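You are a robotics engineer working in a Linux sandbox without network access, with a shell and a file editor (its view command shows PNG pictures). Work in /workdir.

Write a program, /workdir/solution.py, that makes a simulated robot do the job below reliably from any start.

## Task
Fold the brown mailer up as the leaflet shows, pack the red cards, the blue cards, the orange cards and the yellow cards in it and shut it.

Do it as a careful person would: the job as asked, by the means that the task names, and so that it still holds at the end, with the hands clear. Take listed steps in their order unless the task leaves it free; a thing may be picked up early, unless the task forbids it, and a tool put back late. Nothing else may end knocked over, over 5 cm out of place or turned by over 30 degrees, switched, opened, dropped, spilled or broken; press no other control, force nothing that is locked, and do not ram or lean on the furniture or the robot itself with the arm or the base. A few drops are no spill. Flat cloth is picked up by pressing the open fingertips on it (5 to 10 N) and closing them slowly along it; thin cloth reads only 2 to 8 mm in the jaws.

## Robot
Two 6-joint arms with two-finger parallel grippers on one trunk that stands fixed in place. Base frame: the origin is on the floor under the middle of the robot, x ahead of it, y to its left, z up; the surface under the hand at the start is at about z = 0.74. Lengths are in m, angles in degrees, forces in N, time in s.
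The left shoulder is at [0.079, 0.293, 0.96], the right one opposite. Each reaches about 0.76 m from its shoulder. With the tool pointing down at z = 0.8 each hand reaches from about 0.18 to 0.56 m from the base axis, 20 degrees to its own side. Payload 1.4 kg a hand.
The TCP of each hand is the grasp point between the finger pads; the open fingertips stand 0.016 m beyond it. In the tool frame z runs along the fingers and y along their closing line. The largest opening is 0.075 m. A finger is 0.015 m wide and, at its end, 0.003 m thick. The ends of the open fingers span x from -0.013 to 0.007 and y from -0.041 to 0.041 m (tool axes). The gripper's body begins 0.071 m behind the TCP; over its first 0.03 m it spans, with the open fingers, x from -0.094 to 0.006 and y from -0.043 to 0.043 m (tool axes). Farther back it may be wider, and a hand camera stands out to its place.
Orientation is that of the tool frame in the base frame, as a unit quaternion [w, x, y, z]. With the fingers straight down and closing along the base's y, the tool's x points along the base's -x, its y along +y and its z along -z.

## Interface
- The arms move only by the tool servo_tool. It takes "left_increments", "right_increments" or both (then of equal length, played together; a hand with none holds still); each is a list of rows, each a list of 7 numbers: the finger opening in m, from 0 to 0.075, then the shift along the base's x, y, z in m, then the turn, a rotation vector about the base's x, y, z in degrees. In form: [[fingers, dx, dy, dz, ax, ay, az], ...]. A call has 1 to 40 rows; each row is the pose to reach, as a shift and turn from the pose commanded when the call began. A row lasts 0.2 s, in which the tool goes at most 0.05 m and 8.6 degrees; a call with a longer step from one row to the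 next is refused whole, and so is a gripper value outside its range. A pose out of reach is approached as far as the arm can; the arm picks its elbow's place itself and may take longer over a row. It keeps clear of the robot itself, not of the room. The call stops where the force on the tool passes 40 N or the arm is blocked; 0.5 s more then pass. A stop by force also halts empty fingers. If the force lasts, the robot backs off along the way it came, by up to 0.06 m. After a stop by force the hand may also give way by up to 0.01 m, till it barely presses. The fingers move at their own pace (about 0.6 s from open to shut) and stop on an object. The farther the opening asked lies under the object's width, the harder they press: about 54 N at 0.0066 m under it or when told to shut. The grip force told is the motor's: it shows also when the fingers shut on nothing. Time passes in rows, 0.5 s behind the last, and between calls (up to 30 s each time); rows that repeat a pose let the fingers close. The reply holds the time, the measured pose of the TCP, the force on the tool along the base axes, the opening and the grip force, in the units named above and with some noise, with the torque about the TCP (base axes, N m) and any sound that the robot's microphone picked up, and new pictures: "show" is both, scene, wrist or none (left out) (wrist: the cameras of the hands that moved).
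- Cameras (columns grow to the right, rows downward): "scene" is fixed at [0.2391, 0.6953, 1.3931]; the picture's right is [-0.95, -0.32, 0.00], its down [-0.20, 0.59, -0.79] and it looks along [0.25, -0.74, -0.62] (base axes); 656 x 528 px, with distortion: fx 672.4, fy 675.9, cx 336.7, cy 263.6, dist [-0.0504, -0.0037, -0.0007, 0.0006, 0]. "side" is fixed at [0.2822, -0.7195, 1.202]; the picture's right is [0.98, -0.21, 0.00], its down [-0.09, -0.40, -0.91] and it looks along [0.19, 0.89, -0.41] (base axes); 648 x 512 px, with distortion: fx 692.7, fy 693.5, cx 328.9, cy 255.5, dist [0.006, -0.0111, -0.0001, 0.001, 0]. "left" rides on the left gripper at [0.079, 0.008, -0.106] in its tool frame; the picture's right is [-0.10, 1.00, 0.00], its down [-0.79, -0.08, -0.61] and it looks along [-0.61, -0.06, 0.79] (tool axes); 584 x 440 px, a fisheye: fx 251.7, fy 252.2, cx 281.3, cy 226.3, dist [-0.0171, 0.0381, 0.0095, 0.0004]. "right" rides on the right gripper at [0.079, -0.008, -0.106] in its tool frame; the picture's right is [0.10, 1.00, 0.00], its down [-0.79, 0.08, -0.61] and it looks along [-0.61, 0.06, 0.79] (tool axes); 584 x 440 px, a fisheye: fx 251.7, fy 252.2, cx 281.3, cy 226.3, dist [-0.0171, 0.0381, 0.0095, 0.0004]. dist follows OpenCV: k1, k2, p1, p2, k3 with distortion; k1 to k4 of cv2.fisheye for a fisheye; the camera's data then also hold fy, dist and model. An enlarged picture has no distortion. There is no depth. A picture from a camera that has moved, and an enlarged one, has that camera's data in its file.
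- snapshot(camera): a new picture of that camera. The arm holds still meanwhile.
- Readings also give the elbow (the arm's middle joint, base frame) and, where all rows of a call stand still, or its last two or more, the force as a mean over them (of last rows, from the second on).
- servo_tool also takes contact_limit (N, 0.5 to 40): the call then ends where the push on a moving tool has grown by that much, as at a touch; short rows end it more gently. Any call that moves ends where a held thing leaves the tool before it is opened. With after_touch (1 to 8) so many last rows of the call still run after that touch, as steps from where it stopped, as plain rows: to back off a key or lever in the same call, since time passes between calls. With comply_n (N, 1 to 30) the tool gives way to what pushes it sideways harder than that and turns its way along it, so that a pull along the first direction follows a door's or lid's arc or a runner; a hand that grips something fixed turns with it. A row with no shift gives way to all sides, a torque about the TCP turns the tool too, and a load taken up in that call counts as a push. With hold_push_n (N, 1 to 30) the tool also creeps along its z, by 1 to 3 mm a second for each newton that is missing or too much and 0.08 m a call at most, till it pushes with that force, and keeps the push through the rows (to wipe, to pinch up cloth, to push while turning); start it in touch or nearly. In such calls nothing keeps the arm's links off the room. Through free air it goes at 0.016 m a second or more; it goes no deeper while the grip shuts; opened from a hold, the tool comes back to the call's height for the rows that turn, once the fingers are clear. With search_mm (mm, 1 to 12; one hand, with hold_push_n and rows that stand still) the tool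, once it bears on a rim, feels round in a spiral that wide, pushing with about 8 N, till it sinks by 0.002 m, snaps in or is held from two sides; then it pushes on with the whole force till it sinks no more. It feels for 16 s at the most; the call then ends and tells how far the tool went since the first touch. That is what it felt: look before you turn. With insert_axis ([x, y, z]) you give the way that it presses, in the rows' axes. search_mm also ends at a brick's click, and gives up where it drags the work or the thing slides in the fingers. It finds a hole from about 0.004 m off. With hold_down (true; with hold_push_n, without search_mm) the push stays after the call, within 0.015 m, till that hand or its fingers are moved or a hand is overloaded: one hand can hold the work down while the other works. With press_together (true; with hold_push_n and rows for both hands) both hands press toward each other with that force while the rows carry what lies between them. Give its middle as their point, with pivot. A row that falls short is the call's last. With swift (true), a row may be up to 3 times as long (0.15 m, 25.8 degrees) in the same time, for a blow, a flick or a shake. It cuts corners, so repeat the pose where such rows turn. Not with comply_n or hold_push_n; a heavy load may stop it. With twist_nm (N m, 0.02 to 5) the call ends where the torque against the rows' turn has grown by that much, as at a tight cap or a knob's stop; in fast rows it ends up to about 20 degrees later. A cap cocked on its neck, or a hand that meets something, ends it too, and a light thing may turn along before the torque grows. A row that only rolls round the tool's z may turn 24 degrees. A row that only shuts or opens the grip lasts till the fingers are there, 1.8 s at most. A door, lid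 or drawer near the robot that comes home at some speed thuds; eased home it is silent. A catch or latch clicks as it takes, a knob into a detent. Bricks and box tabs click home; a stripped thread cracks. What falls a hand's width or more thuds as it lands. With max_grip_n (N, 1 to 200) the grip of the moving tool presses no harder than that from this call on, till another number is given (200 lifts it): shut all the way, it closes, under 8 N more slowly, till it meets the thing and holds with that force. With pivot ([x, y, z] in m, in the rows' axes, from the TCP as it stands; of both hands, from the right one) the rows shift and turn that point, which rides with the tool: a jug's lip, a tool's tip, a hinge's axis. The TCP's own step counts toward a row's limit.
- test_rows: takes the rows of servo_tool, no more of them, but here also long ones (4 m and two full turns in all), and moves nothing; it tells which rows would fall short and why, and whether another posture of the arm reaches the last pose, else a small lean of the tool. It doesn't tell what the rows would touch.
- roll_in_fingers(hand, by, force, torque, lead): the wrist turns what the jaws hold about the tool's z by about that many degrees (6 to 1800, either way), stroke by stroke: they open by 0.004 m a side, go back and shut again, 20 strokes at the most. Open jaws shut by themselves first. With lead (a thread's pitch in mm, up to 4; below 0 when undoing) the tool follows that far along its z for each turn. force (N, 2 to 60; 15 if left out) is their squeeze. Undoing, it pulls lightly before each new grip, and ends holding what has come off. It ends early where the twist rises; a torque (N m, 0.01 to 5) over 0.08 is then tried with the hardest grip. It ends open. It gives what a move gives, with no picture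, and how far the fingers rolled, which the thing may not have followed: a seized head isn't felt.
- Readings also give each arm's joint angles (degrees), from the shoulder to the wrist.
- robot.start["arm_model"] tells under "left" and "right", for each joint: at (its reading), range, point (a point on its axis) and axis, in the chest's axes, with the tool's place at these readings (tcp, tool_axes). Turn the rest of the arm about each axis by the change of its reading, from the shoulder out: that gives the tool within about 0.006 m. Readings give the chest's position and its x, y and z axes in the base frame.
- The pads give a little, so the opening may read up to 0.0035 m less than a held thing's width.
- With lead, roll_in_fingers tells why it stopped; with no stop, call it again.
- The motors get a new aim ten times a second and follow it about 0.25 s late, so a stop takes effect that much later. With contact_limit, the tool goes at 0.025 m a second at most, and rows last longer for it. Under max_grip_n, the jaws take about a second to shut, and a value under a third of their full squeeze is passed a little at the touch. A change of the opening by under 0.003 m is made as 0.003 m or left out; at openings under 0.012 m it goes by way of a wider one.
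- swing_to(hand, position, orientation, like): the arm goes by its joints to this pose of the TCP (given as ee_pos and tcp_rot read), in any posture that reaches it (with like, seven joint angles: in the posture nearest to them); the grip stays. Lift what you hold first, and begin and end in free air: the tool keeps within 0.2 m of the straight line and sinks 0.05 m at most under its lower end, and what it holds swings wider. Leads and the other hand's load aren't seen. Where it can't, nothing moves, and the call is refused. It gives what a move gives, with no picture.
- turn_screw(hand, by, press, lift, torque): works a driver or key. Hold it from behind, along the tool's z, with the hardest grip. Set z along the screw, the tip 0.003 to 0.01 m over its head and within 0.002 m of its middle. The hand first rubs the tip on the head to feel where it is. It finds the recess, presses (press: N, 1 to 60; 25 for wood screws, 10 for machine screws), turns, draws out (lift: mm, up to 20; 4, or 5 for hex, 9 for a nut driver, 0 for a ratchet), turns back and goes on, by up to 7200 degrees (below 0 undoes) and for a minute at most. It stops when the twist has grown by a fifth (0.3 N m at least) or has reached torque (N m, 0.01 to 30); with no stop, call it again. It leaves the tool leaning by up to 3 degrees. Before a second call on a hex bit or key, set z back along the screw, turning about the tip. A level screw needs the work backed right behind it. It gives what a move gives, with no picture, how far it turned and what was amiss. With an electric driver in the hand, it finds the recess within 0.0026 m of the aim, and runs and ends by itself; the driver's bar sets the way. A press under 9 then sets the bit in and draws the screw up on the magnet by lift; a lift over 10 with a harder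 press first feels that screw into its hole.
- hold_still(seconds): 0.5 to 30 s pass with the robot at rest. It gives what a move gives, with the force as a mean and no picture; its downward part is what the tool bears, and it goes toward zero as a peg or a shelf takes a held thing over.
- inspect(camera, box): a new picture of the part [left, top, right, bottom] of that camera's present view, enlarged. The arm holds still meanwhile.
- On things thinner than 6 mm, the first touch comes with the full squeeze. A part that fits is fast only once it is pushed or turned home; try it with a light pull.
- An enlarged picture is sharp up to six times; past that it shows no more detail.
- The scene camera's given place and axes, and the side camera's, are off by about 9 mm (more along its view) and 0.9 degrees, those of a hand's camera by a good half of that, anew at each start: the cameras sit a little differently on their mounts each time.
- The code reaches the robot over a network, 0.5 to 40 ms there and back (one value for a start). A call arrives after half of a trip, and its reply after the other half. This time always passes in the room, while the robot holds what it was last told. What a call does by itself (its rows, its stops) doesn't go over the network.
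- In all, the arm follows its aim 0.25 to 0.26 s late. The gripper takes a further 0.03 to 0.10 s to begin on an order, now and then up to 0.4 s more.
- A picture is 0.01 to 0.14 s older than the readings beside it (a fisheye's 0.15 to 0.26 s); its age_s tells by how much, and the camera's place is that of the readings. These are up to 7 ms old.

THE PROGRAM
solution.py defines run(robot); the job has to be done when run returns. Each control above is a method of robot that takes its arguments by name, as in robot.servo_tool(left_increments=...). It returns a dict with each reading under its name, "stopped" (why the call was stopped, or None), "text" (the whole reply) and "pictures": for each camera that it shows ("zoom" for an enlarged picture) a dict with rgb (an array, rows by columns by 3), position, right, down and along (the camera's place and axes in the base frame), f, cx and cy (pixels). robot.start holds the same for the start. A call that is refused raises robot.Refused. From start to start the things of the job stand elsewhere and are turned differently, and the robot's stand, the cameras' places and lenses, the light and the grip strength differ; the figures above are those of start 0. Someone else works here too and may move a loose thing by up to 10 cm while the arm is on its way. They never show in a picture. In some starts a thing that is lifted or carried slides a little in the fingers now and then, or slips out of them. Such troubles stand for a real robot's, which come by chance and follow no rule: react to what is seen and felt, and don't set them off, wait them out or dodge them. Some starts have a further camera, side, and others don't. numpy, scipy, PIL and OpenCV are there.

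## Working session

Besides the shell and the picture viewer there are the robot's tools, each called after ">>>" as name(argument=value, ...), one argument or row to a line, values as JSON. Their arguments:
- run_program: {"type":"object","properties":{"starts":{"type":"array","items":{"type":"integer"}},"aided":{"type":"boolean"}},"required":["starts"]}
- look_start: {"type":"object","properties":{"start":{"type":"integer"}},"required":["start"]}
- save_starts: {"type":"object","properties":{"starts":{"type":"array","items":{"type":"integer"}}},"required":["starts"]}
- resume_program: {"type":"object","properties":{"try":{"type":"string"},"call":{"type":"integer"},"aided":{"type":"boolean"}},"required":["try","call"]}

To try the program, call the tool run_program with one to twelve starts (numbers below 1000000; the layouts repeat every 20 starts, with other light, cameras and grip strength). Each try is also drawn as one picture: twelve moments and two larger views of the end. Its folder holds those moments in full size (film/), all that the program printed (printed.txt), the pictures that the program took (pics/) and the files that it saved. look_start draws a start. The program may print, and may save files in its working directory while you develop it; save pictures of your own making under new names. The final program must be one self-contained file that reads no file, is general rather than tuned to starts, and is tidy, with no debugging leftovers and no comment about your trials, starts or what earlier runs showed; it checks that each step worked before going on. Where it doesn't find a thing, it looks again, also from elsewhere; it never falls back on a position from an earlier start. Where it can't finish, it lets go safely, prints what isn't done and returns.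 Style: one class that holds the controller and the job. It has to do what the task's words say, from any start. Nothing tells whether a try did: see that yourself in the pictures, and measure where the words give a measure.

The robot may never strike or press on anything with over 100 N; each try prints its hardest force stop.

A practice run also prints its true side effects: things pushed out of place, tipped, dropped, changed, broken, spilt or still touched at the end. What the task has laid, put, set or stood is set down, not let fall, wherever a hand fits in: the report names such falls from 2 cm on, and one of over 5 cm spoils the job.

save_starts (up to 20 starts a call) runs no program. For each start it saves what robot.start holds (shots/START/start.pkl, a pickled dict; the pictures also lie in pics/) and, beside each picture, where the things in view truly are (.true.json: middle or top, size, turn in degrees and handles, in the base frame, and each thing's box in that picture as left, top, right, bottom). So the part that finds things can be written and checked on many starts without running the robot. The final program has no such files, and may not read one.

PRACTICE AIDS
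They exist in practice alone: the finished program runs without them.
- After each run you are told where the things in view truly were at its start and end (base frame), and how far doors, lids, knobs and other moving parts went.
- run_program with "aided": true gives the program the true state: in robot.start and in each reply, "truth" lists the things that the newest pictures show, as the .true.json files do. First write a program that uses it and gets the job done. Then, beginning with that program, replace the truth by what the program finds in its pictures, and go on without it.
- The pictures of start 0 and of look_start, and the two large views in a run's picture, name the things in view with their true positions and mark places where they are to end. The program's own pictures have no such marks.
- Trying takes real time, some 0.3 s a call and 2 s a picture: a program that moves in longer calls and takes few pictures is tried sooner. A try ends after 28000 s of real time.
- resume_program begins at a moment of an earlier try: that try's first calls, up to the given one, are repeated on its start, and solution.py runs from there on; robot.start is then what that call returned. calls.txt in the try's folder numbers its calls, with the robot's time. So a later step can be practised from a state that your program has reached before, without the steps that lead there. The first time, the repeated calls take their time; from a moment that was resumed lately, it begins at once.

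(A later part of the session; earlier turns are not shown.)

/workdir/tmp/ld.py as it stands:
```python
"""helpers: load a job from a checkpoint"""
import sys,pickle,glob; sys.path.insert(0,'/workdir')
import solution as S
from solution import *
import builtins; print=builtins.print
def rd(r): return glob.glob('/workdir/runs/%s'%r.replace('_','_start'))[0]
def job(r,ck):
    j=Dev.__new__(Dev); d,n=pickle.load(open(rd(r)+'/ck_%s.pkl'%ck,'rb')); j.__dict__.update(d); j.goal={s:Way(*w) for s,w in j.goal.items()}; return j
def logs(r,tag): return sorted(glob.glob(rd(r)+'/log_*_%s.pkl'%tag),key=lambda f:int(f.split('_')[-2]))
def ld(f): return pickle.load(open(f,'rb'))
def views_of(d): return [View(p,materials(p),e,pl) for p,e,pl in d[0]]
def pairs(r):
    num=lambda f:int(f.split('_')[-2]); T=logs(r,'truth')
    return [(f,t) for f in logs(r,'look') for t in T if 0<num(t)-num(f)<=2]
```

```bash
cd /workdir && cat src/90_dev.py; cat tmp/mv.py; cat tmp/pm.py; ls runs/100_start78 | head
```

```text
import pickle, json, time, os
np.set_printoptions(precision=1, suppress=True, linewidth=170)
MOCK = False
import builtins
def print(*a, file=None, tell=False):
    if MOCK or tell: builtins.print(*a, file=file)
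    if not MOCK:
        with open('log.txt', 'a') as f: builtins.print(*a, file=f)
CFG = json.load(open('/workdir/src/cfg.json'))
NAMES = {'front wall': 'front', 'back wall': 'back', 'lid': 'lid', 'tuck flap': 'flap', 'lid flap': 'flap', 'flap': 'flap'}
for _s in HAND:
    for _a, _b in (('back ear', 'back ear'), ('front ear', 'front ear'), ('outer wall', 'outer'), ('wall top', 'top'), ('inner wall', 'inner'), ('lid wing', 'wing')):
        NAMES[HAND[_s] + ' ' + _a] = (_b, _s)
def short(n): return n if isinstance(n, str) else ''.join(w[0] for w in n[0].split()) + 'LR'[n[1] < 0]
class Proxy:
    def __init__(s, robot): s._r = robot; s.n = 0; s.start = robot.start; s.Refused = robot.Refused
    def __getattr__(s, name):
        f = getattr(s._r, name)
        def g(**kw):
            s.n += 1; r = f(**kw)
            odd = [l for l in r['text'].split('\n') if name == 'servo_tool' and not l.startswith(('t:', 'left_', 'right_', 'chest', 'left joints allow', 'right joints allow', 'stops so far'))]
            if odd: print('NOTE', s.n, [o[:230] for o in odd])
            F = [np.linalg.norm(r.get(h + '_wrist_force', 0)) for h in HAND.values()]
            if max(F) > 32 and name == 'servo_tool':
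                import traceback; print('FORCE', s.n, np.round(F), [x.name for x in traceback.extract_stack()[-6:-3]])
            far = [l for l in r['text'].split('\n') if l.startswith('stops so far')]
            if far and far != getattr(s, 'far', None): s.far = far; print('STOPS', s.n, name, far, r['stopped'])
            if name in ('servo_tool', 'hold_still') and not MOCK and hasattr(s, 'job'):
                import traceback
                with open('moves.pkl', 'ab') as h: pickle.dump((s.n, [x.name for x in traceback.extract_stack()[-7:-2]], {k: v for k, v in r.items() if k not in ('pictures', 'truth')}, dict(s.job.aim), dict(s.job.drive), {k: tuple(w) for k, w in s.job.goal.items()}, s.job.box), h)
            if name == 'hold_still' and hasattr(s, 'job'): s.job.reading = r
            return r
        return g
class Dev(MailerPacker):
    def dev_hook(self, *a): pass
    def trace(self, panel, a, f, off):
        true = ''
        if CFG.get('truth', 1) and not MOCK and len(self.traced) % 3 == 2 and CFG.get('trace'): self.peek(None, at=apply(panel_poses(self.angles)[panel], PANELS[panel].point), cams=('scene',)); true = '=%.0f' % self.fresh.get(panel, -99) + (',%.0f,%.0f' % tuple(self.fresh.get((k, panel[1]), -99) for k in ('top', 'inner')) if panel[0] == 'outer' else '')
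        self.traced.append('%.0f%s/%.1f(%.0f,%.0f)' % (a, true, f, *off[:2]))
    def bend(self, s, panel, *a, **k):
        self.traced = []; r = super().bend(s, panel, *a, **k)
        if not MOCK: print('  B', short(panel), ' '.join(self.traced))
        return r
    def load(self, s): return np.full(3, 1e-9) * 0 + [0, 0, 1e-9] if MOCK else super().load(s)
    def log(self, tag, data):
        if not MOCK: pickle.dump(data, open('log_%03d_%s.pkl' % (self.robot.n, tag), 'wb'))
    def set_gauge(self):
        if MOCK or not CFG.get('truth', 1): return
        self.peek(None); self.gauge = self.box @ inv(self.true_box); D = inv(self.true_box) @ self.box
        print('gauge', D[:3, 3], '%.1f' % np.degrees(rotvec(D[:3, :3])[2]), 'near', self.near[:2, 3])
    def calibrate(self):
        if MOCK: self.tour(); return []
        return super().calibrate()
    def survey(self, views):
        if MOCK:
            self.__dict__.update(pickle.load(open('/workdir/tmp/maps/%d.pkl' % self.robot._r.tag, 'rb'))); self.choose_stations(); self.ground[(self.ground == 60) & ~grown(self.table, -10)] = 0; self.ground[GRID[..., 0] < 175] = 125; return
        super().survey(views); self.set_gauge()
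        self.log('map', {k: getattr(self, k) for k in ('table', 'ground', 'near', 'far', 'packs', 'box')})
    def find_packs(self, *a):
        if MOCK:
            self.packs.update({c: T for c, T in getattr(self, 'mock_packs', {}).items() if c not in self.packs and c not in self.packed}); return True
        old = dict(self.packs); r = super().find_packs(*a)
        for c in old:
            if np.linalg.norm((old[c] - self.packs[c])[:2, 3]) > 10: print('WARN moved', c, old[c][:2, 3].round(), self.packs[c][:2, 3].round(), '#%d' % self.robot.n)
        return r
    def view(self, s):
        return View(None, None, None, None) if MOCK else super().view(s)
    def set_down(self, s, carry, down):
        if CFG.get('misplace') and len(down) == 2 and (len(self.packed) + int(self.first['left_ee_pos'][0] * 1e4)) % 6 == 0:
            v = self.place(down[0])[1]; print('WARN misplace', len(self.packed)); down = [down[0], self.shifted(down[1], 15 * np.sign(v) * V)]
        return super().set_down(s, carry, down)
    def holds_pack(self, s): return MOCK or super().holds_pack(s)
    def look(self, *creases, hands=HAND):
        if MOCK:
            self.mock_packs = {**getattr(self, 'mock_packs', {}), **self.packs}; return self.park(*hands)
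        super().look(*creases, hands=hands)
        if not CFG.get('truth', 1):
            return print('#%d look %.2f' % (self.robot.n, self.share), self.box[:2, 3], '%.1f' % np.degrees(rotvec(self.box[:3, :3])[2]), ' '.join('%s %.0f' % (short(k), self.angles[k]) for k in creases), '{%s}' % ' '.join(map(short, creases)))
        box, angles, packs = self.box, dict(self.angles), dict(self.packs); self.peek(None)
        for k in angles:
            if k not in self.fresh: self.true_angles[k] = angles[k]
        D = inv(self.gauge @ self.true_box) @ box; T = self.true_angles
        print('#%d look %.2f at' % (self.robot.n, self.share), box[:2, 3].round(), '%.0f' % np.degrees(rotvec(box[:3, :3])[2]), 'err', D[:2, 3], '%.1f' % np.degrees(rotvec(D[:3, :3])[2]),
              ' '.join('%s %.0f' % (short(k), T.get(k, 0)) + '(%+.0f)' % (angles[k] - T.get(k, 0)) * (k in self.fresh) for k in angles if k in creases or abs(angles[k] - T.get(k, 0)) > 5.5), '{%s}' % ' '.join(map(short, creases)))
        self.log('truth', (self.gauge @ self.true_box, dict(T), set(self.fresh), {c: self.seen.get(c + ' cards') for c in COLOURS}, self.gauge))
        if CFG.get('truth', 1) == 2: self.box = self.gauge @ self.true_box; self.angles = {k: T.get(k, 0) for k in angles}
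    def note(self, *a): print(*[np.round(x, 1) if isinstance(x, (float, np.ndarray)) else x for x in a])
    def zoom(self, cam, half=190, at=(30, 0, 45)):
        p = self.first['pictures'][cam]
        C = pose(np.stack([p['right'], p['down'], p['along']], 1), 1000 * np.array(p['position']))
        P = apply(inv(C) @ self.box, at); u = P[:2] / P[2] * p['f'] + [p['cx'], p['cy']]; r = half * p['f'] / P[2]; h, w = p['rgb'].shape[:2]
        out = self.robot.inspect(camera=cam, box=[int(max(0, u[0] - r)), int(max(0, u[1] - r * .8)), int(min(w, u[0] + r)), int(min(h, u[1] + r * .8))])
        if not MOCK: cv2.imwrite('z%d.jpg' % self.robot.n, out['pictures']['zoom']['rgb'][..., ::-1])
        return out
    def peek(self, tag, half=230, at=(50, 0, 45), cams=('scene', 'side')):
        if MOCK or not CFG.get('truth', 1): return
        A, seen = {}, {}
        for cam in cams:
            if cam not in self.first['pictures']: continue
            for t in self.zoom(cam, half, at).get('truth') or []:
                seen[t['name']] = t
                if 'now' in t: A[NAMES.get(t['name'][13:], t['name'])] = t['now']
        self.fresh = A; self.true_angles = {**getattr(self, 'true_angles', {}), **A}; self.seen = {**getattr(self, 'seen', {}), **seen}
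        m = seen.get('brown mailer'); where = ''
        if m:
            self.true_box = self.box_of(seen); D = inv(self.box) @ self.gauge @ self.true_box
            where = 'off %s %.1f tilt %s' % (D[:2, 3], np.degrees(rotvec(D[:3, :3])[2]), m['tilt'])
        old = getattr(self, 'told', {}); self.told = dict(self.true_angles)
        if tag: print('#%d t%.0f %s:' % (self.robot.n, self.reading['t'], tag), ' '.join('%s %.0f' % (short(k), v) for k, v in sorted(A.items(), key=lambda kv: short(kv[0])) if abs(v - old.get(k, 0)) > 2), where)
    def tell(self, tag, s):
        if MOCK or not CFG.get('truth', 1): return
        D = inv(self.box) @ self.gauge @ self.true_box
        print('   #%d %s:' % (self.robot.n, tag), ' '.join('%s %.0f' % (short(k), self.fresh[k]) for k in ('front', 'back', *((n, s) for n in ('front ear', 'back ear', 'outer', 'top', 'inner'))) if k in self.fresh), D[:2, 3].round(), '%.0f' % np.degrees(rotvec(D[:3, :3])[2]), 'tilt', self.seen['brown mailer']['tilt'])
    def tips(self, s, point=(0, 0, 8), r=95):
        p = self.first['pictures'][HAND[s]]; u = project(p, apply(inv(self.mount[s]), point))
        out = self.robot.inspect(camera=HAND[s], box=[int(u[0] - r), int(u[1] - r * .6), int(u[0] + r), int(u[1] + r * .6)])
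        cv2.imwrite('z%d.jpg' % self.robot.n, out['pictures']['zoom']['rgb'][..., ::-1]); return self.robot.n
    def wrench(self, s, point):
        q = self.joints(s); T, P, A = self.chain(s, q)
        torque = (self.solve(s, self.aim[s], q)[0] - self.drive[s][1] - q) / SERVO_GIVE
        J = np.c_[np.cross(A, apply(T, point) - P) / 1000, A]; w = np.linalg.lstsq(J, torque, rcond=1e-3)[0]
        true = self.stand @ self.chain(s, q + self.slack(s, q) - DRIVE_GIVE * torque)[0]
        return self.box[:3, :3].T @ w[:3], self.box[:3, :3].T @ w[3:], inv(self.box) @ true, np.degrees(q)
    def box_of(self, seen):
        m = seen['brown mailer']; P, Q = [[0, 0]], [m['centre'][:2]]
        for n, t in seen.items():
            k = NAMES.get(n[13:])
            if k and 'pivot' in t:
                pn = PANELS[k]; T = panel_poses(self.true_angles)[pn.parent]
                if pn.parent == 'base' or (pn.parent in ('back', ) and abs(self.true_angles.get('back', 0)) < 1 and k == 'lid') or k[0] == 'top': P.append(apply(T, pn.point)[:2]); Q.append(t['pivot'][:2])
        P, Q = np.array(P, float), 1000 * np.array(Q); yaw = np.radians(m['yaw'] + 90)
        if len(P) > 2:
            p, q = P - P.mean(0), Q - Q.mean(0); y2 = np.arctan2((p[:, 0] * q[:, 1] - p[:, 1] * q[:, 0]).sum(), (p * q).sum()); yaw += np.clip(y2 - yaw, -0.009, 0.009)
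        R = rot(yaw * W); return pose(R, [*(Q.mean(0) - R[:2, :2] @ P.mean(0)), 741.5])
    def checkpoint(self, name):
        if MOCK: return
        pickle.dump(({k: ({s: tuple(w) for s, w in v.items()} if k == 'goal' else tuple(v) if k == 'last_fit' else v) for k, v in self.__dict__.items() if k not in ('robot', 'dev_hook')}, self.robot.n), open('ck_%s.pkl' % name, 'wb'))
        print('== checkpoint', name, 'call', self.robot.n)
def run(robot):
    robot = Proxy(robot)
    if CFG.get('resume'):
        ck, (d, robot.n) = min(((c, pickle.load(open('/workdir/runs/%s/ck_%s.pkl' % (r, c), 'rb'))) for r, c in CFG['resume']), key=lambda x: abs(x[1][0]['reading']['t'] - robot.start['t']))
        CFG['steps'] = CFG['steps'][CFG['steps'].index('@' + ck) + 1:]
        job = Dev.__new__(Dev); job.__dict__.update(d); job.robot = robot; job.reading = robot.start; job.goal = {s: Way(*w) for s, w in job.goal.items()}
        job.last_fit = Fit(*d.get('last_fit', (0.5, job.box, dict(job.angles))))
        job.drags = d.get('drags', [])
        if 'edge' not in d: st = job.station; job.choose_stations(); job.station = st if st[0, 3] > 390 else job.near
    else:
        job = Dev(robot); job.first = robot.start; job.true_angles = {}
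        job.gauge = np.eye(4)
        if MOCK: job.box = job.box_of({t['name']: t for t in robot.start['truth']})
        job.log('start', robot.start)
    env = dict(globals(), j=job); robot.job = job
    for i, step in enumerate(CFG['steps']):
        if step.startswith('@'): job.checkpoint(step[1:])
        else:
            try: exec(open('/workdir/src/' + step[1:]).read() if step[0] == '<' else step, env)
            except Setback as e: print('SETBACK', robot.n, step, e, tell=True); break
            except Exception:
                import traceback; print('CRASH', robot.n, step, traceback.format_exc()[-600:], tell=True); break
    print('END call %d t %.0f' % (robot.n, job.reading['t']), tell=True)
"""mv.py run from to : the hands' state at each servo call"""
import sys; sys.path.insert(0,'/workdir/tmp')
from ld import *
def stream(r):
    with open(rd(r)+'/moves.pkl','rb') as h:
        while True:
            try: yield pickle.load(h)
            except EOFError: return
def states(r):
    j=job(r,'cal')
    for n,stack,reading,aim,drive,goal,box in stream(r):
        j.reading,j.aim,j.drive,j.goal,j.box=reading,aim,drive,{s:Way(*w) for s,w in goal.items()},box
        yield n,stack,j
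if __name__=='__main__':
    r,a,b=sys.argv[1],int(sys.argv[2]),int(sys.argv[3]); hands=[int(x) for x in sys.argv[4:]] or HAND
    for n,stack,j in states(r):
        if a<=n<=b:
            for s in hands:
                T=j.tool(s); print(n,'/'.join(stack[-3:-1]),HAND[s][0],'tip',apply(T,TIP),'lag',j.box[:3,:3]@j.lag(s),'load',j.box[:3,:3]@j.load(s),'F',np.array(j.reading[HAND[s]+'_wrist_force']),'rot',np.degrees(rotvec(T[:3,:3]@j.goal[s].pose[:3,:3].T)),'q',np.degrees(j.joints(s)).round(),'op %.1f'%j.opening(s))
"""pm.py cols scale run:call ... : montage of zooms from several runs"""
import sys,glob; sys.path.insert(0,'/workdir/tmp'); from mont import mont
L=[a.split(':') for a in sys.argv[3:]]
mont([glob.glob('/workdir/runs/%s'%r.replace('_','_start'))[0]+'/z%s.jpg'%c for r,c in L],int(sys.argv[1]),'/workdir/tmp/m1.png',float(sys.argv[2]),sys.argv[3:])
calls.txt
ck_arr.pkl
ck_cal.pkl
ck_ears.pkl
ck_end.pkl
ck_lid.pkl
ck_packed.pkl
ck_side1.pkl
ck_side2.pkl
ck_walls.pkl
```

```bash
cd /workdir && grep -n "" runs/100_start78/log.txt | sed -n '1,400p' | awk -F: '$1>=1' | grep -n -i "STOP\|FORCE\|#19[0-9]\|#20[0-9]\|#18[0-9]" | cut -c1-260 | head -50; python3 tmp/mv.py 100_78 168 202
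```

```text
34:34:#180 t268 freed:  off [-0.   0.7] -0.0 tilt 2
35:35:#186 t275 held: flap 22 off [ 1. -0.] 0.4 tilt 0
36:36:NOTE 197 ['stopped in row 1 (right hand): the held thing left the tool; the commanded pose is now the measured one']
38:38:NOTE 199 ['stopped in row 2 (left hand): the force on the tool passed its limit at 225 N (the readings are from after the stop); the commanded pose is now the measured one']
39:39:STOPS 199 servo_tool ['stops so far: 1, the hardest at 225 N'] stopped in row 2 (left hand): the force on the tool passed its limit at 225 N (the readings are from after the stop); the commanded pose is now the measured one
40:40:STOPPED stopped in row 2 (left hand): the force on the tool passed its limit at 225 N (the readings are from after the stop); the commanded pose is now the measured one
42:42:#207 look 0.66 at [221. -43.] -1 err [-0.5 -1.1] -0.0 wL 89(+2) flap 51 {flap wL}
46:46:FORCE 233 [32.  4.] ['set_crease', 'bend', 'bend']
126:126:NOTE 733 ['stopped in row 6 (left hand): the held thing left the tool; the commanded pose is now the measured one']
169 attempt/crease_flap l tip [280.5 106.9 889.8] lag [-0.5 -0.8  0.2] load [-0.1 -0.1  0.1] F [ 0.5 -1.1  0.3] rot [-0.  -0.   0.1] q [ 37.  -7. 129.  33.  83. -11.] op 74.9
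169 attempt/crease_flap r tip [ 568.7 -141.7  767.9] lag [-0.   0.6 -0.6] load [ 0.1  0.3 -0.2] F [-5.4 -0.6  2.1] rot [-0.  -0.3  0. ] q [ 1. 63. 81. -5. 35. 30.] op 39.9
170 attempt/crease_flap l tip [436.2  16.1 746. ] lag [ 1.4  0.2 -1. ] load [ 0.1  0.1 -0.3] F [-0.3 -0.7  2. ] rot [-0.  -0.1  0.2] q [32. 67. 50. 63. 88. 31.] op 39.9
170 attempt/crease_flap r tip [ 568.7 -141.6  768.2] lag [-0.   0.5 -0.9] load [ 0.1  0.3 -0.3] F [-1.9 -0.6  0.8] rot [-0.1 -0.3  0. ] q [ 1. 63. 81. -5. 35. 30.] op 39.9
171 attempt/crease_flap l tip [436.   16.4 746.2] lag [ 1.7 -0.1 -1.2] load [ 0.2  0.  -0.4] F [-2.3  1.1  0.8] rot [-0.   0.   0.2] q [32. 67. 50. 63. 88. 31.] op 2.0
171 attempt/crease_flap r tip [ 568.7 -141.6  768.2] lag [-0.   0.5 -0.9] load [ 0.1  0.3 -0.3] F [-1.9 -0.9  0.5] rot [-0.1 -0.3  0. ] q [ 1. 63. 81. -5. 35. 30.] op 39.9
172 attempt/crease_flap l tip [434.7  16.9 757.8] lag [ 2.1 -0.5  3.4] load [0.1 0.2 1.1] F [ 1.6 -1.6 -1.1] rot [0.2 0.1 0.1] q [33. 63. 56. 60. 89. 31.] op 2.0
172 attempt/crease_flap r tip [ 568.7 -141.6  768.2] lag [-0.   0.5 -0.9] load [ 0.1  0.3 -0.3] F [-2.1 -0.6 -0.2] rot [-0.1 -0.3  0. ] q [ 1. 63. 81. -5. 35. 30.] op 39.9
175 attempt/crease_flap l tip [434.7  17.  757.8] lag [ 2.1 -0.6  3.4] load [0.1 0.2 1.1] F [ 3.4 -1.2 -0.6] rot [0.2 0.1 0.1] q [33. 63. 56. 60. 89. 31.] op 2.0
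175 attempt/crease_flap r tip [ 568.6 -118.7  762.9] lag [ 0.8 -0.3 -0.6] load [ 0.2  0.1 -0.2] F [0.2 0.3 0.2] rot [-0.2  0.1  0.2] q [ 4. 63. 82. -8. 37. 34.] op 39.9
178 attempt/crease_flap l tip [437.9  15.6 757.6] lag [-0.7  0.7 -2.6] load [-0.1  0.  -0.7] F [-2.5  1.1  0.1] rot [-0.4 -0.4  0.2] q [33. 63. 55. 60. 89. 31.] op 30.0
178 attempt/crease_flap r tip [ 568.6 -118.8  762.8] lag [ 0.8 -0.2 -0.5] load [ 0.2  0.1 -0.2] F [ 0.1 -0.1  0.2] rot [-0.2  0.1  0.2] q [ 4. 63. 82. -8. 37. 34.] op 39.9
181 attempt/crease_flap l tip [436.4  16.6 805.5] lag [ 1.2 -0.3  1.5] load [0.  0.2 0.5] F [-4.6  2.1 -0.6] rot [-0.2 -0.   0.3] q [32. 63. 44. 73. 88. 31.] op 30.0
181 attempt/crease_flap r tip [ 568.6 -118.8  762.8] lag [ 0.8 -0.2 -0.5] load [ 0.2  0.1 -0.2] F [-0.2  0.5 -0.3] rot [-0.2  0.1  0.2] q [ 4. 63. 82. -8. 37. 34.] op 39.9
182 crease_flap/hold_down l tip [483.  -78.4 753.9] lag [ 2.6 -0.8  0.6] load [ 0.6 -0.5 -0.6] F [-3.6  2.5  1.3] rot [-0.  -0.   0.1] q [36. 52. 87.  1. 84. 43.] op 0.0
182 crease_flap/hold_down r tip [ 568.6 -118.8  762.8] lag [ 0.8 -0.2 -0.5] load [ 0.2  0.1 -0.2] F [-0.5 -0.7  0.7] rot [-0.2  0.1  0.2] q [ 4. 63. 82. -8. 37. 34.] op 39.9
183 hold_down/press l tip [479.9 -75.9 740.6] lag [ 5.7 -3.3  4.9] load [  0.2  -0.1 -17. ] F [ 1.7  0.9 17.7] rot [ 0.8  0.7 -0. ] q [36. 54. 87.  1. 85. 43.] op 0.0
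183 hold_down/press r tip [ 569.4 -119.7  761.3] lag [-0.   0.6  1. ] load [-0.1  0.1  0.2] F [ 0.5  0.3 -1.2] rot [-0.5  0.2 -0.1] q [ 4. 64. 81. -8. 37. 34.] op 39.9
184 hold_down/press l tip [476.5 -71.  729.7] lag [ 9.1 -8.2 15.7] load [ -1.7   1.6 -22.5] F [ 1.3 -0.3 22.6] rot [1.7 1.6 0.2] q [36. 55. 88.  1. 85. 43.] op 0.0
184 hold_down/press r tip [ 569.4 -119.7  761.2] lag [-0.   0.6  1.1] load [-0.1  0.1  0.2] F [ 0.1 -0.6  0.1] rot [-0.5  0.2 -0.1] q [ 4. 64. 81. -8. 37. 34.] op 39.9
187 bend/bend l tip [476.4 -70.9 729.3] lag [ 9.2 -8.3 16.1] load [ -1.8   1.7 -22.3] F [ 0.8 -1.  24. ] rot [1.7 1.6 0.2] q [36. 55. 88.  1. 85. 43.] op 0.0
187 bend/bend r tip [ 569.5 -119.7  761.1] lag [-0.3  0.7  1.2] load [-0.2 -0.   0.3] F [ 1.1 -0.2  0.2] rot [-0.5  0.1 -0.3] q [ 4. 63. 82. -9. 37. 34.] op 39.9
188 bend/bend l tip [476.4 -70.9 729.3] lag [ 9.2 -8.3 16.1] load [ -1.8   1.7 -22.3] F [ 2.3 -1.4 24.7] rot [1.7 1.6 0.2] q [36. 55. 88.  1. 85. 43.] op 0.0
188 bend/bend r tip [ 569.4 -119.9  760.9] lag [0.5 1.8 1.5] load [0.2 0.6 0. ] F [-6.7 -1.1  3.2] rot [-0.2  0.3 -0.2] q [ 4. 64. 82. -8. 37. 34.] op 39.9
189 bend/bend l tip [476.2 -71.2 729.4] lag [ 9.4 -8.  16.1] load [ -1.7   1.7 -22.3] F [ 0.7  0.6 24.3] rot [1.7 1.7 0.3] q [36. 55. 87.  1. 85. 43.] op 0.0
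189 bend/bend r tip [ 569.5 -119.6  762.4] lag [-0.3  2.4  5.2] load [-0.6  0.1  1. ] F [ 5.2 -0.4 -3.8] rot [-0.2 -0.2 -0.3] q [ 4. 63. 82. -9. 37. 34.] op 39.9
190 bend/bend l tip [477.3 -72.9 733.1] lag [ 8.3 -6.3 12.4] load [ -0.6   0.8 -23.4] F [ 1.7 -0.8 24.9] rot [1.1 1.3 0.2] q [36. 55. 88.  0. 85. 43.] op 0.0
190 bend/bend r tip [ 568.8 -119.5  763.2] lag [-0.7  2.9  7.8] load [-1.9  0.1  2.2] F [ 6.3  0.9 -5. ] rot [-1.  -0.7 -0.3] q [ 4. 63. 83. -9. 38. 34.] op 40.3
191 bend/bend l tip [478.9 -72.  734.6] lag [ 6.7 -7.2 10.9] load [  0.5  -0.3 -24. ] F [-1.6  1.  23.6] rot [0.9 1.4 0.4] q [36. 54. 88.  0. 84. 43.] op 0.0
191 bend/bend r tip [ 568.3 -119.2  763.8] lag [-1.2  2.9  9.4] load [-3.7  0.4  3.5] F [ 6.8 -0.3 -8. ] rot [-1.  -1.2 -0.2] q [  4.  62.  83. -10.  38.  33.] op 40.3
192 bend/bend l tip [480.  -71.3 735.4] lag [ 5.6 -7.9 10.1] load [  1.8  -1.3 -24.4] F [-4.4  1.8 23.6] rot [0.7 1.2 0.7] q [36. 54. 88.  0. 84. 43.] op 0.0
192 bend/bend r tip [ 567.2 -118.7  764.6] lag [-0.8  2.7 10.2] load [-5.6  1.   4.7] F [ 9.6 -1.4 -8. ] rot [-1.1 -1.1 -0.2] q [  4.  62.  84. -10.  38.  33.] op 40.3
193 bend/bend l tip [480.8 -71.4 735.8] lag [ 4.8 -7.8  9.6] load [  3.1  -2.  -24.3] F [-3.8  1.7 23.9] rot [0.9 1.6 0.8] q [35. 55. 87.  1. 84. 43.] op 0.0
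193 bend/bend r tip [ 564.8 -117.5  765.7] lag [ 1.1  1.8 10.4] load [-7.4  1.8  5.5] F [ 2.1 -3.2 -4.6] rot [-1.2 -1.2  0.3] q [ 5. 62. 84. -9. 38. 33.] op 40.3
194 bend/bend l tip [482.7 -72.5 737.8] lag [ 2.9 -6.7  7.6] load [  4.7  -2.8 -24.5] F [-5.8  2.8 22.7] rot [0.7 1.  0.9] q [35. 54. 87.  1. 85. 43.] op 0.0
194 bend/bend r tip [ 560.3 -116.6  770.8] lag [3.5 1.6 8.4] load [-8.7  3.2  4.9] F [ 1.6 -4.6 -3. ] rot [-0.8 -1.   0.5] q [ 5. 60. 85. -8. 39. 32.] op 40.3
195 bend/bend l tip [483.7 -72.6 738.3] lag [ 2.  -6.5  7.2] load [  5.9  -3.  -24.4] F [-3.9  1.8 23.5] rot [0.7 1.  0.9] q [35. 54. 87.  1. 85. 43.] op 0.0
195 bend/bend r tip [ 552.5 -115.4  774.9] lag [5.9 1.8 9.6] load [-9.8  3.9  3.8] F [ 8.9 -5.6 -3.6] rot [-0.5  0.4  0.7] q [ 5. 58. 86. -4. 41. 30.] op 40.3
196 bend/bend l tip [482.  -72.8 738.5] lag [ 3.6 -6.4  7. ] load [  7.3  -3.1 -24.9] F [-7.9  3.1 24.4] rot [0.4 1.1 0.7] q [35. 54. 87.  0. 84. 43.] op 0.0
196 bend/bend r tip [ 544.9 -115.1  776. ] lag [ 3.6  3.6 13.7] load [-12.3   2.7   2.6] F [ 9.9 -4.5  0. ] rot [-1.2 -1.2  1.1] q [ 6. 55. 89. -3. 44. 28.] op 41.9
197 bend/bend l tip [483.6 -80.8 748.2] lag [ 2.   1.6 -2.7] load [  9.4  -3.4 -26.5] F [-0.2  0.1  0.1] rot [-1.6  0.9 -0. ] q [35. 54. 87. -0. 83. 44.] op 0.0
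197 bend/bend r tip [ 529.9 -110.4  782.8] lag [11.1  0.2  8.8] load [-11.5   3.3  -1.4] F [ 0.5 -0.3  0.7] rot [-1.   0.4  1.6] q [ 8. 51. 92. -0. 46. 27.] op 38.9
198 bend/bend l tip [482.8 -73.  737.9] lag [ 2.9 -6.2  7.6] load [  7.9  -2.4 -24.3] F [-11.6   3.9  27.3] rot [1.5 1.4 1. ] q [36. 55. 86.  2. 85. 43.] op 0.0
198 bend/bend r tip [ 508.1 -102.9  779.8] lag [32.9 -7.3 11.8] load [-7.6  3.5 -2. ] F [ 6.6 -4.   2.4] rot [1.5 6.6 2.9] q [ 8. 52. 92.  4. 43. 28.] op 39.3
199 crease_flap/set_crease l tip [468.9 -73.2 745.8] lag [16.7 -6.  -0.3] load [  7.8  -5.  -31.3] F [ 2.1 -1.1  1.4] rot [ 0.9  4.2 -0.5] q [36. 53. 87.  5. 82. 43.] op 0.0
199 crease_flap/set_crease r tip [ 510.  -103.7  774.2] lag [31.  -6.5 17.4] load [-5.5  1.7  0.2] F [ 0.1  0.3 -0.9] rot [0.6 6.4 2. ] q [ 8. 52. 93.  3. 44. 29.] op 38.9
200 insist/back_off l tip [469.7 -75.9 748.3] lag [-0.8  2.8 -2.5] load [ 0.   0.2 -0.2] F [0.2 0.  2.4] rot [ 0.1 -0.4 -0. ] q [36. 53. 86.  5. 83. 43.] op 11.9
200 insist/back_off r tip [ 507.5 -103.5  777.5] lag [ 2.5 -0.1 -3.3] load [ 1.2  1.1 -1.3] F [-0.5 -0.4 -1. ] rot [0.6 1.2 0.2] q [ 8. 52. 92.  5. 43. 29.] op 51.2
201 insist/back_off l tip [449.  -48.9 845.8] lag [ 6.2 -9.5 15.7] load [-0.2 -0.3  2.6] F [ 0.3  0.2 -1. ] rot [2.9 1.5 0.1] q [35. 37. 87. 23. 83. 42.] op 11.9
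201 insist/back_off r tip [ 495.1 -128.3  863. ] lag [ 6.4 -2.1 -1.5] load [ 1.7  0.5 -0.8] F [ 0.4  0.1 -1.3] rot [1.  2.1 0.5] q [ 5. 40. 91. 22. 41. 24.] op 51.2
202 look/park l tip [276.6 115.6 876.8] lag [ 3.4 -9.1 13.2] load [-3.   0.6  8.4] F [ 0.8 -0.1 -0.5] rot [ 2.6 -1.6  1.2] q [ 39.  -7. 133.  30.  87. -10.] op 74.9
202 look/park r tip [ 272.1 -222.9  890.9] lag [ 7.9 -0.5 -0.9] load [ 2.3  0.6 -3.2] F [ 1.3 -0.5  1.2] rot [-0.8  2.1 -1.2] q [ 16. -18. 136.  40.  78. -34.] op 74.9
```

```bash
cd /workdir && sed -n 28,52p runs/100_start78/log.txt | cut -c1-330; sed -n '195,202p' runs/100_start78/calls.txt | cut -c1-400; ls runs/100_start78/z1[78]*.jpg runs/100_start78/z20*.jpg; python3 tmp/pm.py 3 0.8 100_78:173 100_78:174 100_78:179 100_78:180 100_78:185 100_78:186
```

```text
  B wL 17/1.3(1,3) 22/2.8(2,3) 30/4.2(3,2) 66/4.2(6,-2) 94/2.9(3,4) 108/2.6(3,4) 120/2.7(2,3) 132/2.6(1,-1) 139/2.5(1,-1) 143/2.9(1,-2) 149/2.6(1,-2) 154/2.5(1,-2)
#158 t212 pressed: wL 159 off [0.  0.7] -0.1 tilt 0
#168 look 0.77 at [284. -58.] -2 err [-0.4 -0.4] 0.1 wL 97 {wL}
== checkpoint wing call 168
#174 t265 lifted: wL 89 off [-0.1  0.8] 0.1 tilt 2
#177 t266 under:  off [-0.1  0.8] 0.1 tilt 2
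#180 t268 freed:  off [-0.   0.7] -0.0 tilt 2
#186 t275 held: flap 22 off [ 1. -0.] 0.4 tilt 0
NOTE 197 ['stopped in row 1 (right hand): the held thing left the tool; the commanded pose is now the measured one']
  B flap 25/0.2(-1,-2) 31/1.1(-3,-2) 34/2.7(-5,-3) 37/4.7(-6,-3) 40/6.9(-7,-3) 46/9.0(-9,-2) 57/10.3(-9,-2) 72/11.0(-11,-2) 86/12.4(-14,-4) 136/8.5(-10,6)
NOTE 199 ['stopped in row 2 (left hand): the force on the tool passed its limit at 225 N (the readings are from after the stop); the commanded pose is now the measured one']
STOPS 199 servo_tool ['stops so far: 1, the hardest at 225 N'] stopped in row 2 (left hand): the force on the tool passed its limit at 225 N (the readings are from after the stop); the commanded pose is now the measured one
STOPPED stopped in row 2 (left hand): the force on the tool passed its limit at 225 N (the readings are from after the stop); the commanded pose is now the measured one
opening 0.0
#207 look 0.66 at [221. -43.] -1 err [-0.5 -1.1] -0.0 wL 89(+2) flap 51 {flap wL}
#222 look 0.73 at [281. -45.] -2 err [-0.6 -0.3] 0.1  {}
press 24.7
#228 t332 held: flap 54 off [ 2.2 -0.3] -0.0 tilt 0
FORCE 233 [32.  4.] ['set_crease', 'bend', 'bend']
  B flap 65/0.0(-3,-3) 75/0.1(-4,-4) 85/0.2(-2,-4) 91/0.6(-3,-5) 97/0.9(-4,-5) 101/1.0(-2,-5) 105/1.2(-2,-4) 111/1.4(-2,-3)
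#240 t341 pressed: flap 114 off [ 2.2 -0.3] 0.1 tilt 0
#250 look 0.75 at [283. -47.] -2 err [-0.1 -0.7] 0.1 flap 64 {flap}
settle 8.8 1.1
pinch 60.4 45.5 19.0
#264 look 0.74 at [283. -46.] -1 err [-0.5 -0.6] 0.1 wR 7 {wR}
195 281.9 s servo_tool
196 283.4 s servo_tool
197 285.2 s servo_tool
198 289.5 s servo_tool
199 290.8 s servo_tool
200 292.2 s servo_tool
201 294.9 s servo_tool
202 298.3 s servo_tool
runs/100_start78/z173.jpg
runs/100_start78/z174.jpg
runs/100_start78/z176.jpg
runs/100_start78/z177.jpg
runs/100_start78/z179.jpg
runs/100_start78/z180.jpg
runs/100_start78/z185.jpg
runs/100_start78/z186.jpg
runs/100_start78/z206.jpg
runs/100_start78/z207.jpg
```

View /workdir/tmp/m1.png

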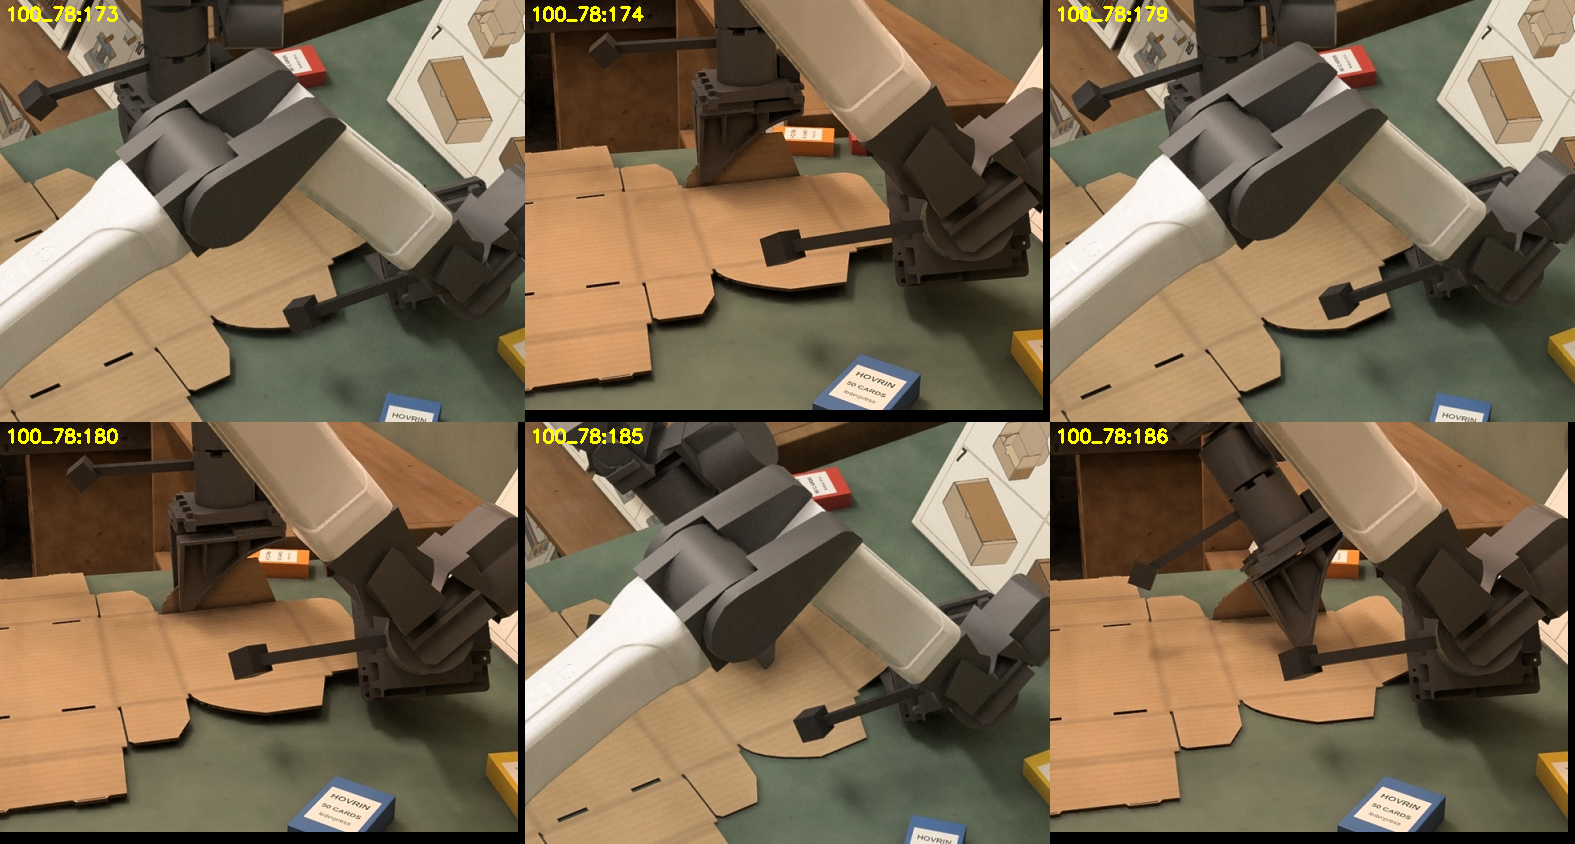

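```bash
cd /workdir && grep -H "B flap" runs/100_*/log.txt runs/098_*/log.txt | sed 's/runs\///; s/\/log.txt://' | cut -c1-260; echo; grep -H "left the tool" runs/100_*/log.txt runs/09[0-8]_*/log.txt | sed 's/runs\///; s/\/log.txt://' | cut -c1-75
```

```text
100_start49  B flap 20/0.9(5,-4) 24/2.2(4,-4) 25/4.0(2,-5) 26/5.8(2,-5) 29/7.6(1,-4) 34/9.1(1,-4) 42/10.3(1,-4) 54/10.3(1,-4) 71/9.3(-2,-5) 90/8.6(-5,-7) 116/7.2(-9,-3)
100_start53  B flap 21/1.1(9,-4) 23/2.8(7,-5) 25/4.6(6,-4) 29/6.4(7,-4) 33/8.3(7,-3) 40/9.6(7,-3) 51/9.9(8,-4) 63/9.7(8,-4) 72/9.8(8,-5) 93/8.6(5,-1) 122/6.7(-2,3)
100_start56  B flap 23/0.4(1,-2) 27/1.5(-1,-3) 30/3.1(-3,-3) 32/4.9(-4,-3) 36/6.7(-4,-2) 41/8.5(-4,-2) 50/9.6(-5,-2) 65/9.4(-6,-2) 85/8.8(-10,-4) 107/7.9(-15,-5)
100_start60  B flap 23/0.8(3,-1) 27/2.1(1,-2) 29/3.9(0,-2) 33/5.9(-1,-1) 39/7.4(-1,-1) 49/8.2(-2,-1) 63/8.3(-4,-2) 82/7.8(-9,-3) 103/7.3(-14,-4) 119/7.4(-14,-4)
100_start67  B flap 22/0.8(1,-2) 27/2.1(-0,-1) 30/4.2(-2,-2) 33/6.5(-3,-1) 39/8.6(-3,-0) 48/10.0(-3,0) 67/9.6(-4,-0) 94/8.5(-11,-1) 114/8.0(-13,-2)
100_start71  B flap 24/0.3(0,-1) 30/1.3(-2,-2) 33/3.0(-3,-2) 36/4.9(-4,-2) 39/6.8(-7,-2) 46/8.5(-7,-2) 56/9.4(-9,-2) 70/9.8(-10,-2) 90/9.7(-13,-4) 111/9.4(-18,-5)
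100_start72  B flap 23/0.5(-0,-2) 28/1.5(-2,-2) 32/3.1(-3,-2) 35/5.0(-4,-2) 38/6.9(-6,-1) 44/8.8(-6,-0) 56/9.6(-8,-0) 73/9.9(-10,0) 86/11.0(-13,-4) 98/11.9(-14,-6) 130/10.5(-15,-7)
100_start74  B flap 22/0.7(2,-2) 27/2.0(1,-2) 30/3.8(-1,-2) 32/5.8(-2,-2) 36/8.1(-3,-2) 41/10.4(-4,-1) 50/11.9(-5,-1) 66/12.2(-6,-1) 96/10.8(-13,-2) 121/10.0(-8,2)
100_start77  B flap 24/0.2(-1,-1) 30/1.2(-3,-2) 32/2.9(-5,-2) 35/4.8(-7,-2) 38/6.8(-7,-2) 43/8.6(-7,-2) 51/10.0(-9,-2) 66/10.3(-11,-2) 77/11.8(-14,-5) 87/13.4(-18,-8) 95/15.0(-19,-10)
100_start77  B flap 39/0.0(-1,-14) 40/0.0(-1,-14) 40/0.0(-1,-14) 40/0.0(-2,-14) 41/0.0(-2,-14) 41/0.0(-2,-14) 41/0.0(-2,-14) 41/0.0(-2,-14) 41/0.0(-2,-14) 41/0.0(-2,-14) 41/0.0(-2,-14) 41/0.0(-2,-14) 41/0.0(-2,-14) 41/0.0(-2,-14) 41/0.0(-2,-14) 41/0.0(-2,-14) 
100_start77  B flap 51/0.0(3,4) 71/0.0(-2,3) 90/0.0(2,4) 107/0.0(3,5) 118/0.0(4,4)
100_start77  B flap 35/0.9(1,-1) 44/1.6(-1,-1) 52/2.4(-3,-2) 60/3.3(-5,-2) 69/4.3(-8,-3) 79/5.3(-10,-4) 94/5.9(-13,-5) 112/6.1(-16,-6) 125/6.2(-13,-6)
100_start78  B flap 25/0.2(-1,-2) 31/1.1(-3,-2) 34/2.7(-5,-3) 37/4.7(-6,-3) 40/6.9(-7,-3) 46/9.0(-9,-2) 57/10.3(-9,-2) 72/11.0(-11,-2) 86/12.4(-14,-4) 136/8.5(-10,6)
100_start78  B flap 65/0.0(-3,-3) 75/0.1(-4,-4) 85/0.2(-2,-4) 91/0.6(-3,-5) 97/0.9(-4,-5) 101/1.0(-2,-5) 105/1.2(-2,-4) 111/1.4(-2,-3)
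100_start79  B flap 22/1.0(2,-2) 27/2.4(1,-2) 29/4.3(-1,-2) 31/6.4(-2,-1) 38/8.1(-2,-1) 48/9.2(-3,-1) 65/9.1(-6,-1) 89/8.3(-11,-2) 109/8.2(-16,-4)
100_start97  B flap 24/0.3(0,-1) 30/1.5(-1,-1) 33/3.3(-3,-1) 36/5.3(-5,-1) 39/7.6(-6,-1) 44/9.5(-7,-1) 54/10.5(-8,-1) 71/10.4(-11,-1) 99/9.6(-17,-3) 119/9.4(-15,-2)
098_start42  B flap 24/0.5(2,-2) 28/1.7(-0,-3) 31/3.6(-2,-3) 33/5.7(-3,-2) 37/7.8(-3,-2) 44/9.6(-4,-2) 59/9.7(-4,-2) 81/8.7(-9,-3) 104/8.1(-15,-4) 122/7.9(-10,-4)
098_start46  B flap 23/0.5(2,-2) 28/1.6(0,-3) 30/3.4(-1,-3) 33/5.3(-3,-3) 36/7.3(-4,-3) 41/9.2(-5,-2) 51/10.2(-5,-1) 69/9.8(-6,-2) 99/8.4(-14,-3) 119/8.2(-12,-3)
098_start48  B flap 20/0.9(4,-4) 23/2.2(2,-4) 26/3.7(1,-4) 27/5.5(-0,-4) 30/7.4(-0,-3) 32/9.2(-1,-3) 38/10.5(-2,-3) 48/11.2(-3,-3) 63/10.8(-5,-4) 88/9.7(-12,-4) 117/8.3(-9,3)
098_start50  B flap 21/0.6(1,-3) 25/1.6(-0,-4) 28/3.1(-1,-4) 30/4.9(-2,-3) 31/6.8(-3,-3) 36/8.4(-3,-3) 44/9.4(-4,-2) 57/9.4(-4,-3) 75/8.7(-7,-3) 99/7.7(-13,-5) 118/7.5(-15,-6)
098_start51  B flap 23/0.8(2,-1) 28/2.1(0,-1) 31/4.0(-1,-1) 34/6.1(-3,-1) 41/7.8(-3,-1) 50/9.0(-5,-0) 66/8.9(-6,-0) 92/7.7(-13,-2) 111/7.7(-17,-4)
098_start52  B flap 23/0.6(-0,-1) 29/1.6(-2,-2) 32/3.2(-4,-2) 35/5.1(-5,-2) 39/7.0(-6,-1) 47/8.6(-6,-1) 60/9.1(-7,0) 83/8.4(-12,-1) 106/8.1(-17,-3)
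098_start54  B flap 24/0.3(-1,-2) 30/1.3(-3,-2) 34/2.9(-5,-2) 36/5.3(-7,-2) 39/7.8(-7,-1) 46/9.9(-7,0) 60/10.6(-6,0) 83/10.0(-11,-1) 109/9.5(-16,-1)
098_start55  B flap 23/0.6(2,-2) 27/1.8(-0,-2) 30/3.5(-2,-2) 33/5.3(-3,-2) 37/7.1(-4,-2) 42/8.7(-4,-2) 54/9.2(-4,-1) 71/8.7(-6,-3) 97/7.6(-12,-3) 117/7.3(-15,-6)
098_start57  B flap 24/0.2(0,-1) 30/1.1(-2,-2) 33/2.8(-3,-2) 34/4.7(-5,-3) 37/6.6(-7,-2) 40/8.7(-9,-2) 47/10.1(-10,-2) 60/10.6(-10,-2) 79/10.2(-13,-3) 91/11.2(-15,-7) 119/10.0(-13,-3)
098_start59  B flap 22/0.6(1,-2) 28/1.7(-0,-2) 30/3.4(-3,-2) 34/5.1(-3,-2) 37/7.0(-4,-2) 43/8.8(-5,-1) 58/9.1(-6,-1) 78/8.4(-11,-2) 100/8.2(-16,-4) 117/8.4(-14,-5)
098_start61  B flap 22/0.9(3,-2) 26/2.2(1,-3) 29/4.1(0,-2) 33/6.0(-0,-2) 37/8.0(-2,-2) 44/9.6(-1,-1) 59/9.5(-1,-1) 79/8.7(-3,-2) 102/7.7(-7,-4) 121/7.3(-9,-5)

100_start49NOTE 636 ['stopped in row 6 (left hand): the held thing left the
100_start49NOTE 686 ['stopped in row 6 (right hand): the held thing left th
100_start49NOTE 980 ['stopped in row 1 (right hand): the held thing left th
100_start53NOTE 617 ['stopped in row 6 (right hand): the held thing left th
100_start60NOTE 650 ['stopped in row 6 (left hand): the held thing left the
100_start60NOTE 697 ['stopped in row 6 (right hand): the held thing left th
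100_start67NOTE 579 ['stopped in row 6 (left hand): the held thing left the
100_start67NOTE 580 ['stopped in row 2 (left hand): the held thing left the
100_start67NOTE 581 ['stopped in row 2 (left hand): the held thing left the
100_start67NOTE 625 ['stopped in row 14 (right hand): the held thing left t
100_start67NOTE 629 ['heard: click, click', 'stopped in row 6 (right hand):
100_start72NOTE 535 ['stopped in row 6 (left hand): the held thing left the
100_start72NOTE 582 ['stopped in row 6 (right hand): the held thing left th
100_start77NOTE 168 ['stopped in row 5 (right hand): the held thing left th
100_start77NOTE 645 ['stopped in row 6 (left hand): the held thing left the
100_start78NOTE 197 ['stopped in row 1 (right hand): the held thing left th
100_start78NOTE 733 ['stopped in row 6 (left hand): the held thing left the
091_start2NOTE 717 ['stopped in row 14 (left hand): the held thing left the
091_start2NOTE 807 ['stopped in row 9 (left hand): the held thing left the 
091_start2NOTE 875 ['stopped in row 10 (right hand): the held thing left th
093_start2NOTE 726 ['stopped in row 6 (left hand): the held thing left the 
093_start2NOTE 768 ['stopped in row 6 (right hand): the held thing left the
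094_start0NOTE 1140 ['stopped in row 7 (right hand): the held thing left th
094_start0NOTE 1183 ['stopped in row 8 (right hand): the held thing left th
094_start0NOTE 1226 ['stopped in row 8 (right hand): the held thing left th
094_start0NOTE 1269 ['stopped in row 8 (right hand): the held thing left th
094_start3NOTE 570 ['stopped in row 6 (left hand): the held thing left the 
094_start3NOTE 613 ['stopped in row 14 (right hand): the held thing left th
094_start3NOTE 821 ['stopped in row 8 (right hand): the held thing left the
094_start6NOTE 758 ['stopped in row 7 (right hand): the held thing left the
094_start6NOTE 765 ['stopped in row 5 (right hand): the held thing left the
094_start6NOTE 957 ['stopped in row 12 (right hand): the held thing left th
094_start8NOTE 603 ['stopped in row 6 (left hand): the held thing left the 
094_start8NOTE 991 ['stopped in row 7 (right hand): the held thing left the
094_start8NOTE 1033 ['stopped in row 7 (right hand): the held thing left th
096_start22NOTE 504 ['stopped in row 6 (left hand): the held thing left the
096_start22NOTE 505 ['stopped in row 1 (left hand): the held thing left the
096_start22NOTE 551 ['stopped in row 6 (right hand): the held thing left th
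096_start29NOTE 523 ['stopped in row 14 (left hand): the held thing left th
096_start29NOTE 527 ['stopped in row 6 (left hand): the held thing left the
096_start29NOTE 572 ['stopped in row 6 (right hand): the held thing left th
096_start30NOTE 557 ['stopped in row 6 (left hand): the held thing left the
096_start30NOTE 558 ['stopped in row 1 (left hand): the held thing left the
096_start30NOTE 559 ['stopped in row 1 (left hand): the held thing left the
096_start30NOTE 560 ['stopped in row 1 (left hand): the held thing left the
096_start30NOTE 605 ['stopped in row 6 (right hand): the held thing left th
096_start32NOTE 165 ['stopped in row 4 (right hand): the held thing left th
096_start33NOTE 729 ['stopped in row 6 (left hand): the held thing left the
096_start35NOTE 1201 ['stopped in row 6 (left hand): the held thing left th
096_start36NOTE 621 ['stopped in row 6 (left hand): the held thing left the
096_start36NOTE 668 ['stopped in row 6 (right hand): the held thing left th
097_start32NOTE 190 ['stopped in row 2 (right hand): the held thing left th
097_start34NOTE 511 ['stopped in row 6 (left hand): the held thing left the
097_start34NOTE 558 ['stopped in row 6 (right hand): the held thing left th
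097_start39NOTE 538 ['stopped in row 6 (left hand): the held thing left the
097_start39NOTE 580 ['stopped in row 14 (right hand): the held thing left t
097_start39NOTE 584 ['heard: click, click', 'stopped in row 6 (right hand):
097_start39NOTE 904 ['stopped in row 1 (right hand): the held thing left th
097_start40NOTE 606 ['stopped in row 6 (left hand): the held thing left the
097_start40NOTE 655 ['stopped in row 6 (right hand): the held thing left th
097_start41NOTE 578 ['stopped in row 6 (left hand): the held thing left the
097_start41NOTE 579 ['stopped in row 1 (left hand): the held thing left the
097_start41NOTE 624 ['heard: click, click', 'stopped in row 6 (right hand):
097_start43NOTE 531 ['stopped in row 6 (left hand): the held thing left the
097_start43NOTE 578 ['stopped in row 6 (right hand): the held thing left th
097_start44NOTE 573 ['stopped in row 6 (left hand): the held thing left the
097_start44NOTE 622 ['stopped in row 6 (right hand): the held thing left th
097_start45NOTE 534 ['stopped in row 6 (left hand): the held thing left the
097_start45NOTE 584 ['stopped in row 6 (right hand): the held thing left th
097_start47NOTE 511 ['stopped in row 6 (left hand): the held thing left the
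097_start47NOTE 559 ['stopped in row 6 (right hand): the held thing left th
098_start42NOTE 555 ['stopped in row 6 (left hand): the held thing left the
098_start42NOTE 701 ['stopped in row 11 (right hand): the held thing left t
098_start48NOTE 595 ['stopped in row 1 (right hand): the held thing left th
098_start48NOTE 596 ['stopped in row 3 (right hand): the held thing left th
098_start50NOTE 621 ['stopped in row 6 (right hand): the held thing left th
098_start51NOTE 588 ['stopped in row 6 (left hand): the held thing left the
098_start51NOTE 635 ['stopped in row 2 (right hand): the held thing left th
098_start51NOTE 636 ['stopped in row 7 (right hand): the held thing left th
098_start52NOTE 540 ['stopped in row 14 (left hand): the held thing left th
098_start54NOTE 579 ['stopped in row 6 (left hand): the held thing left the
098_start54NOTE 626 ['stopped in row 14 (right hand): the held thing left t
098_start54NOTE 627 ['stopped in row 1 (right hand): the held thing left th
098_start54NOTE 631 ['stopped in row 6 (right hand): the held thing left th
098_start55NOTE 553 ['stopped in row 6 (left hand): the held thing left the
098_start55NOTE 598 ['stopped in row 14 (right hand): the held thing left t
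098_start57NOTE 596 ['heard: click, click', 'stopped in row 6 (right hand):
098_start59NOTE 603 ['stopped in row 6 (left hand): the held thing left the
098_start61NOTE 582 ['stopped in row 6 (left hand): the held thing left the
```

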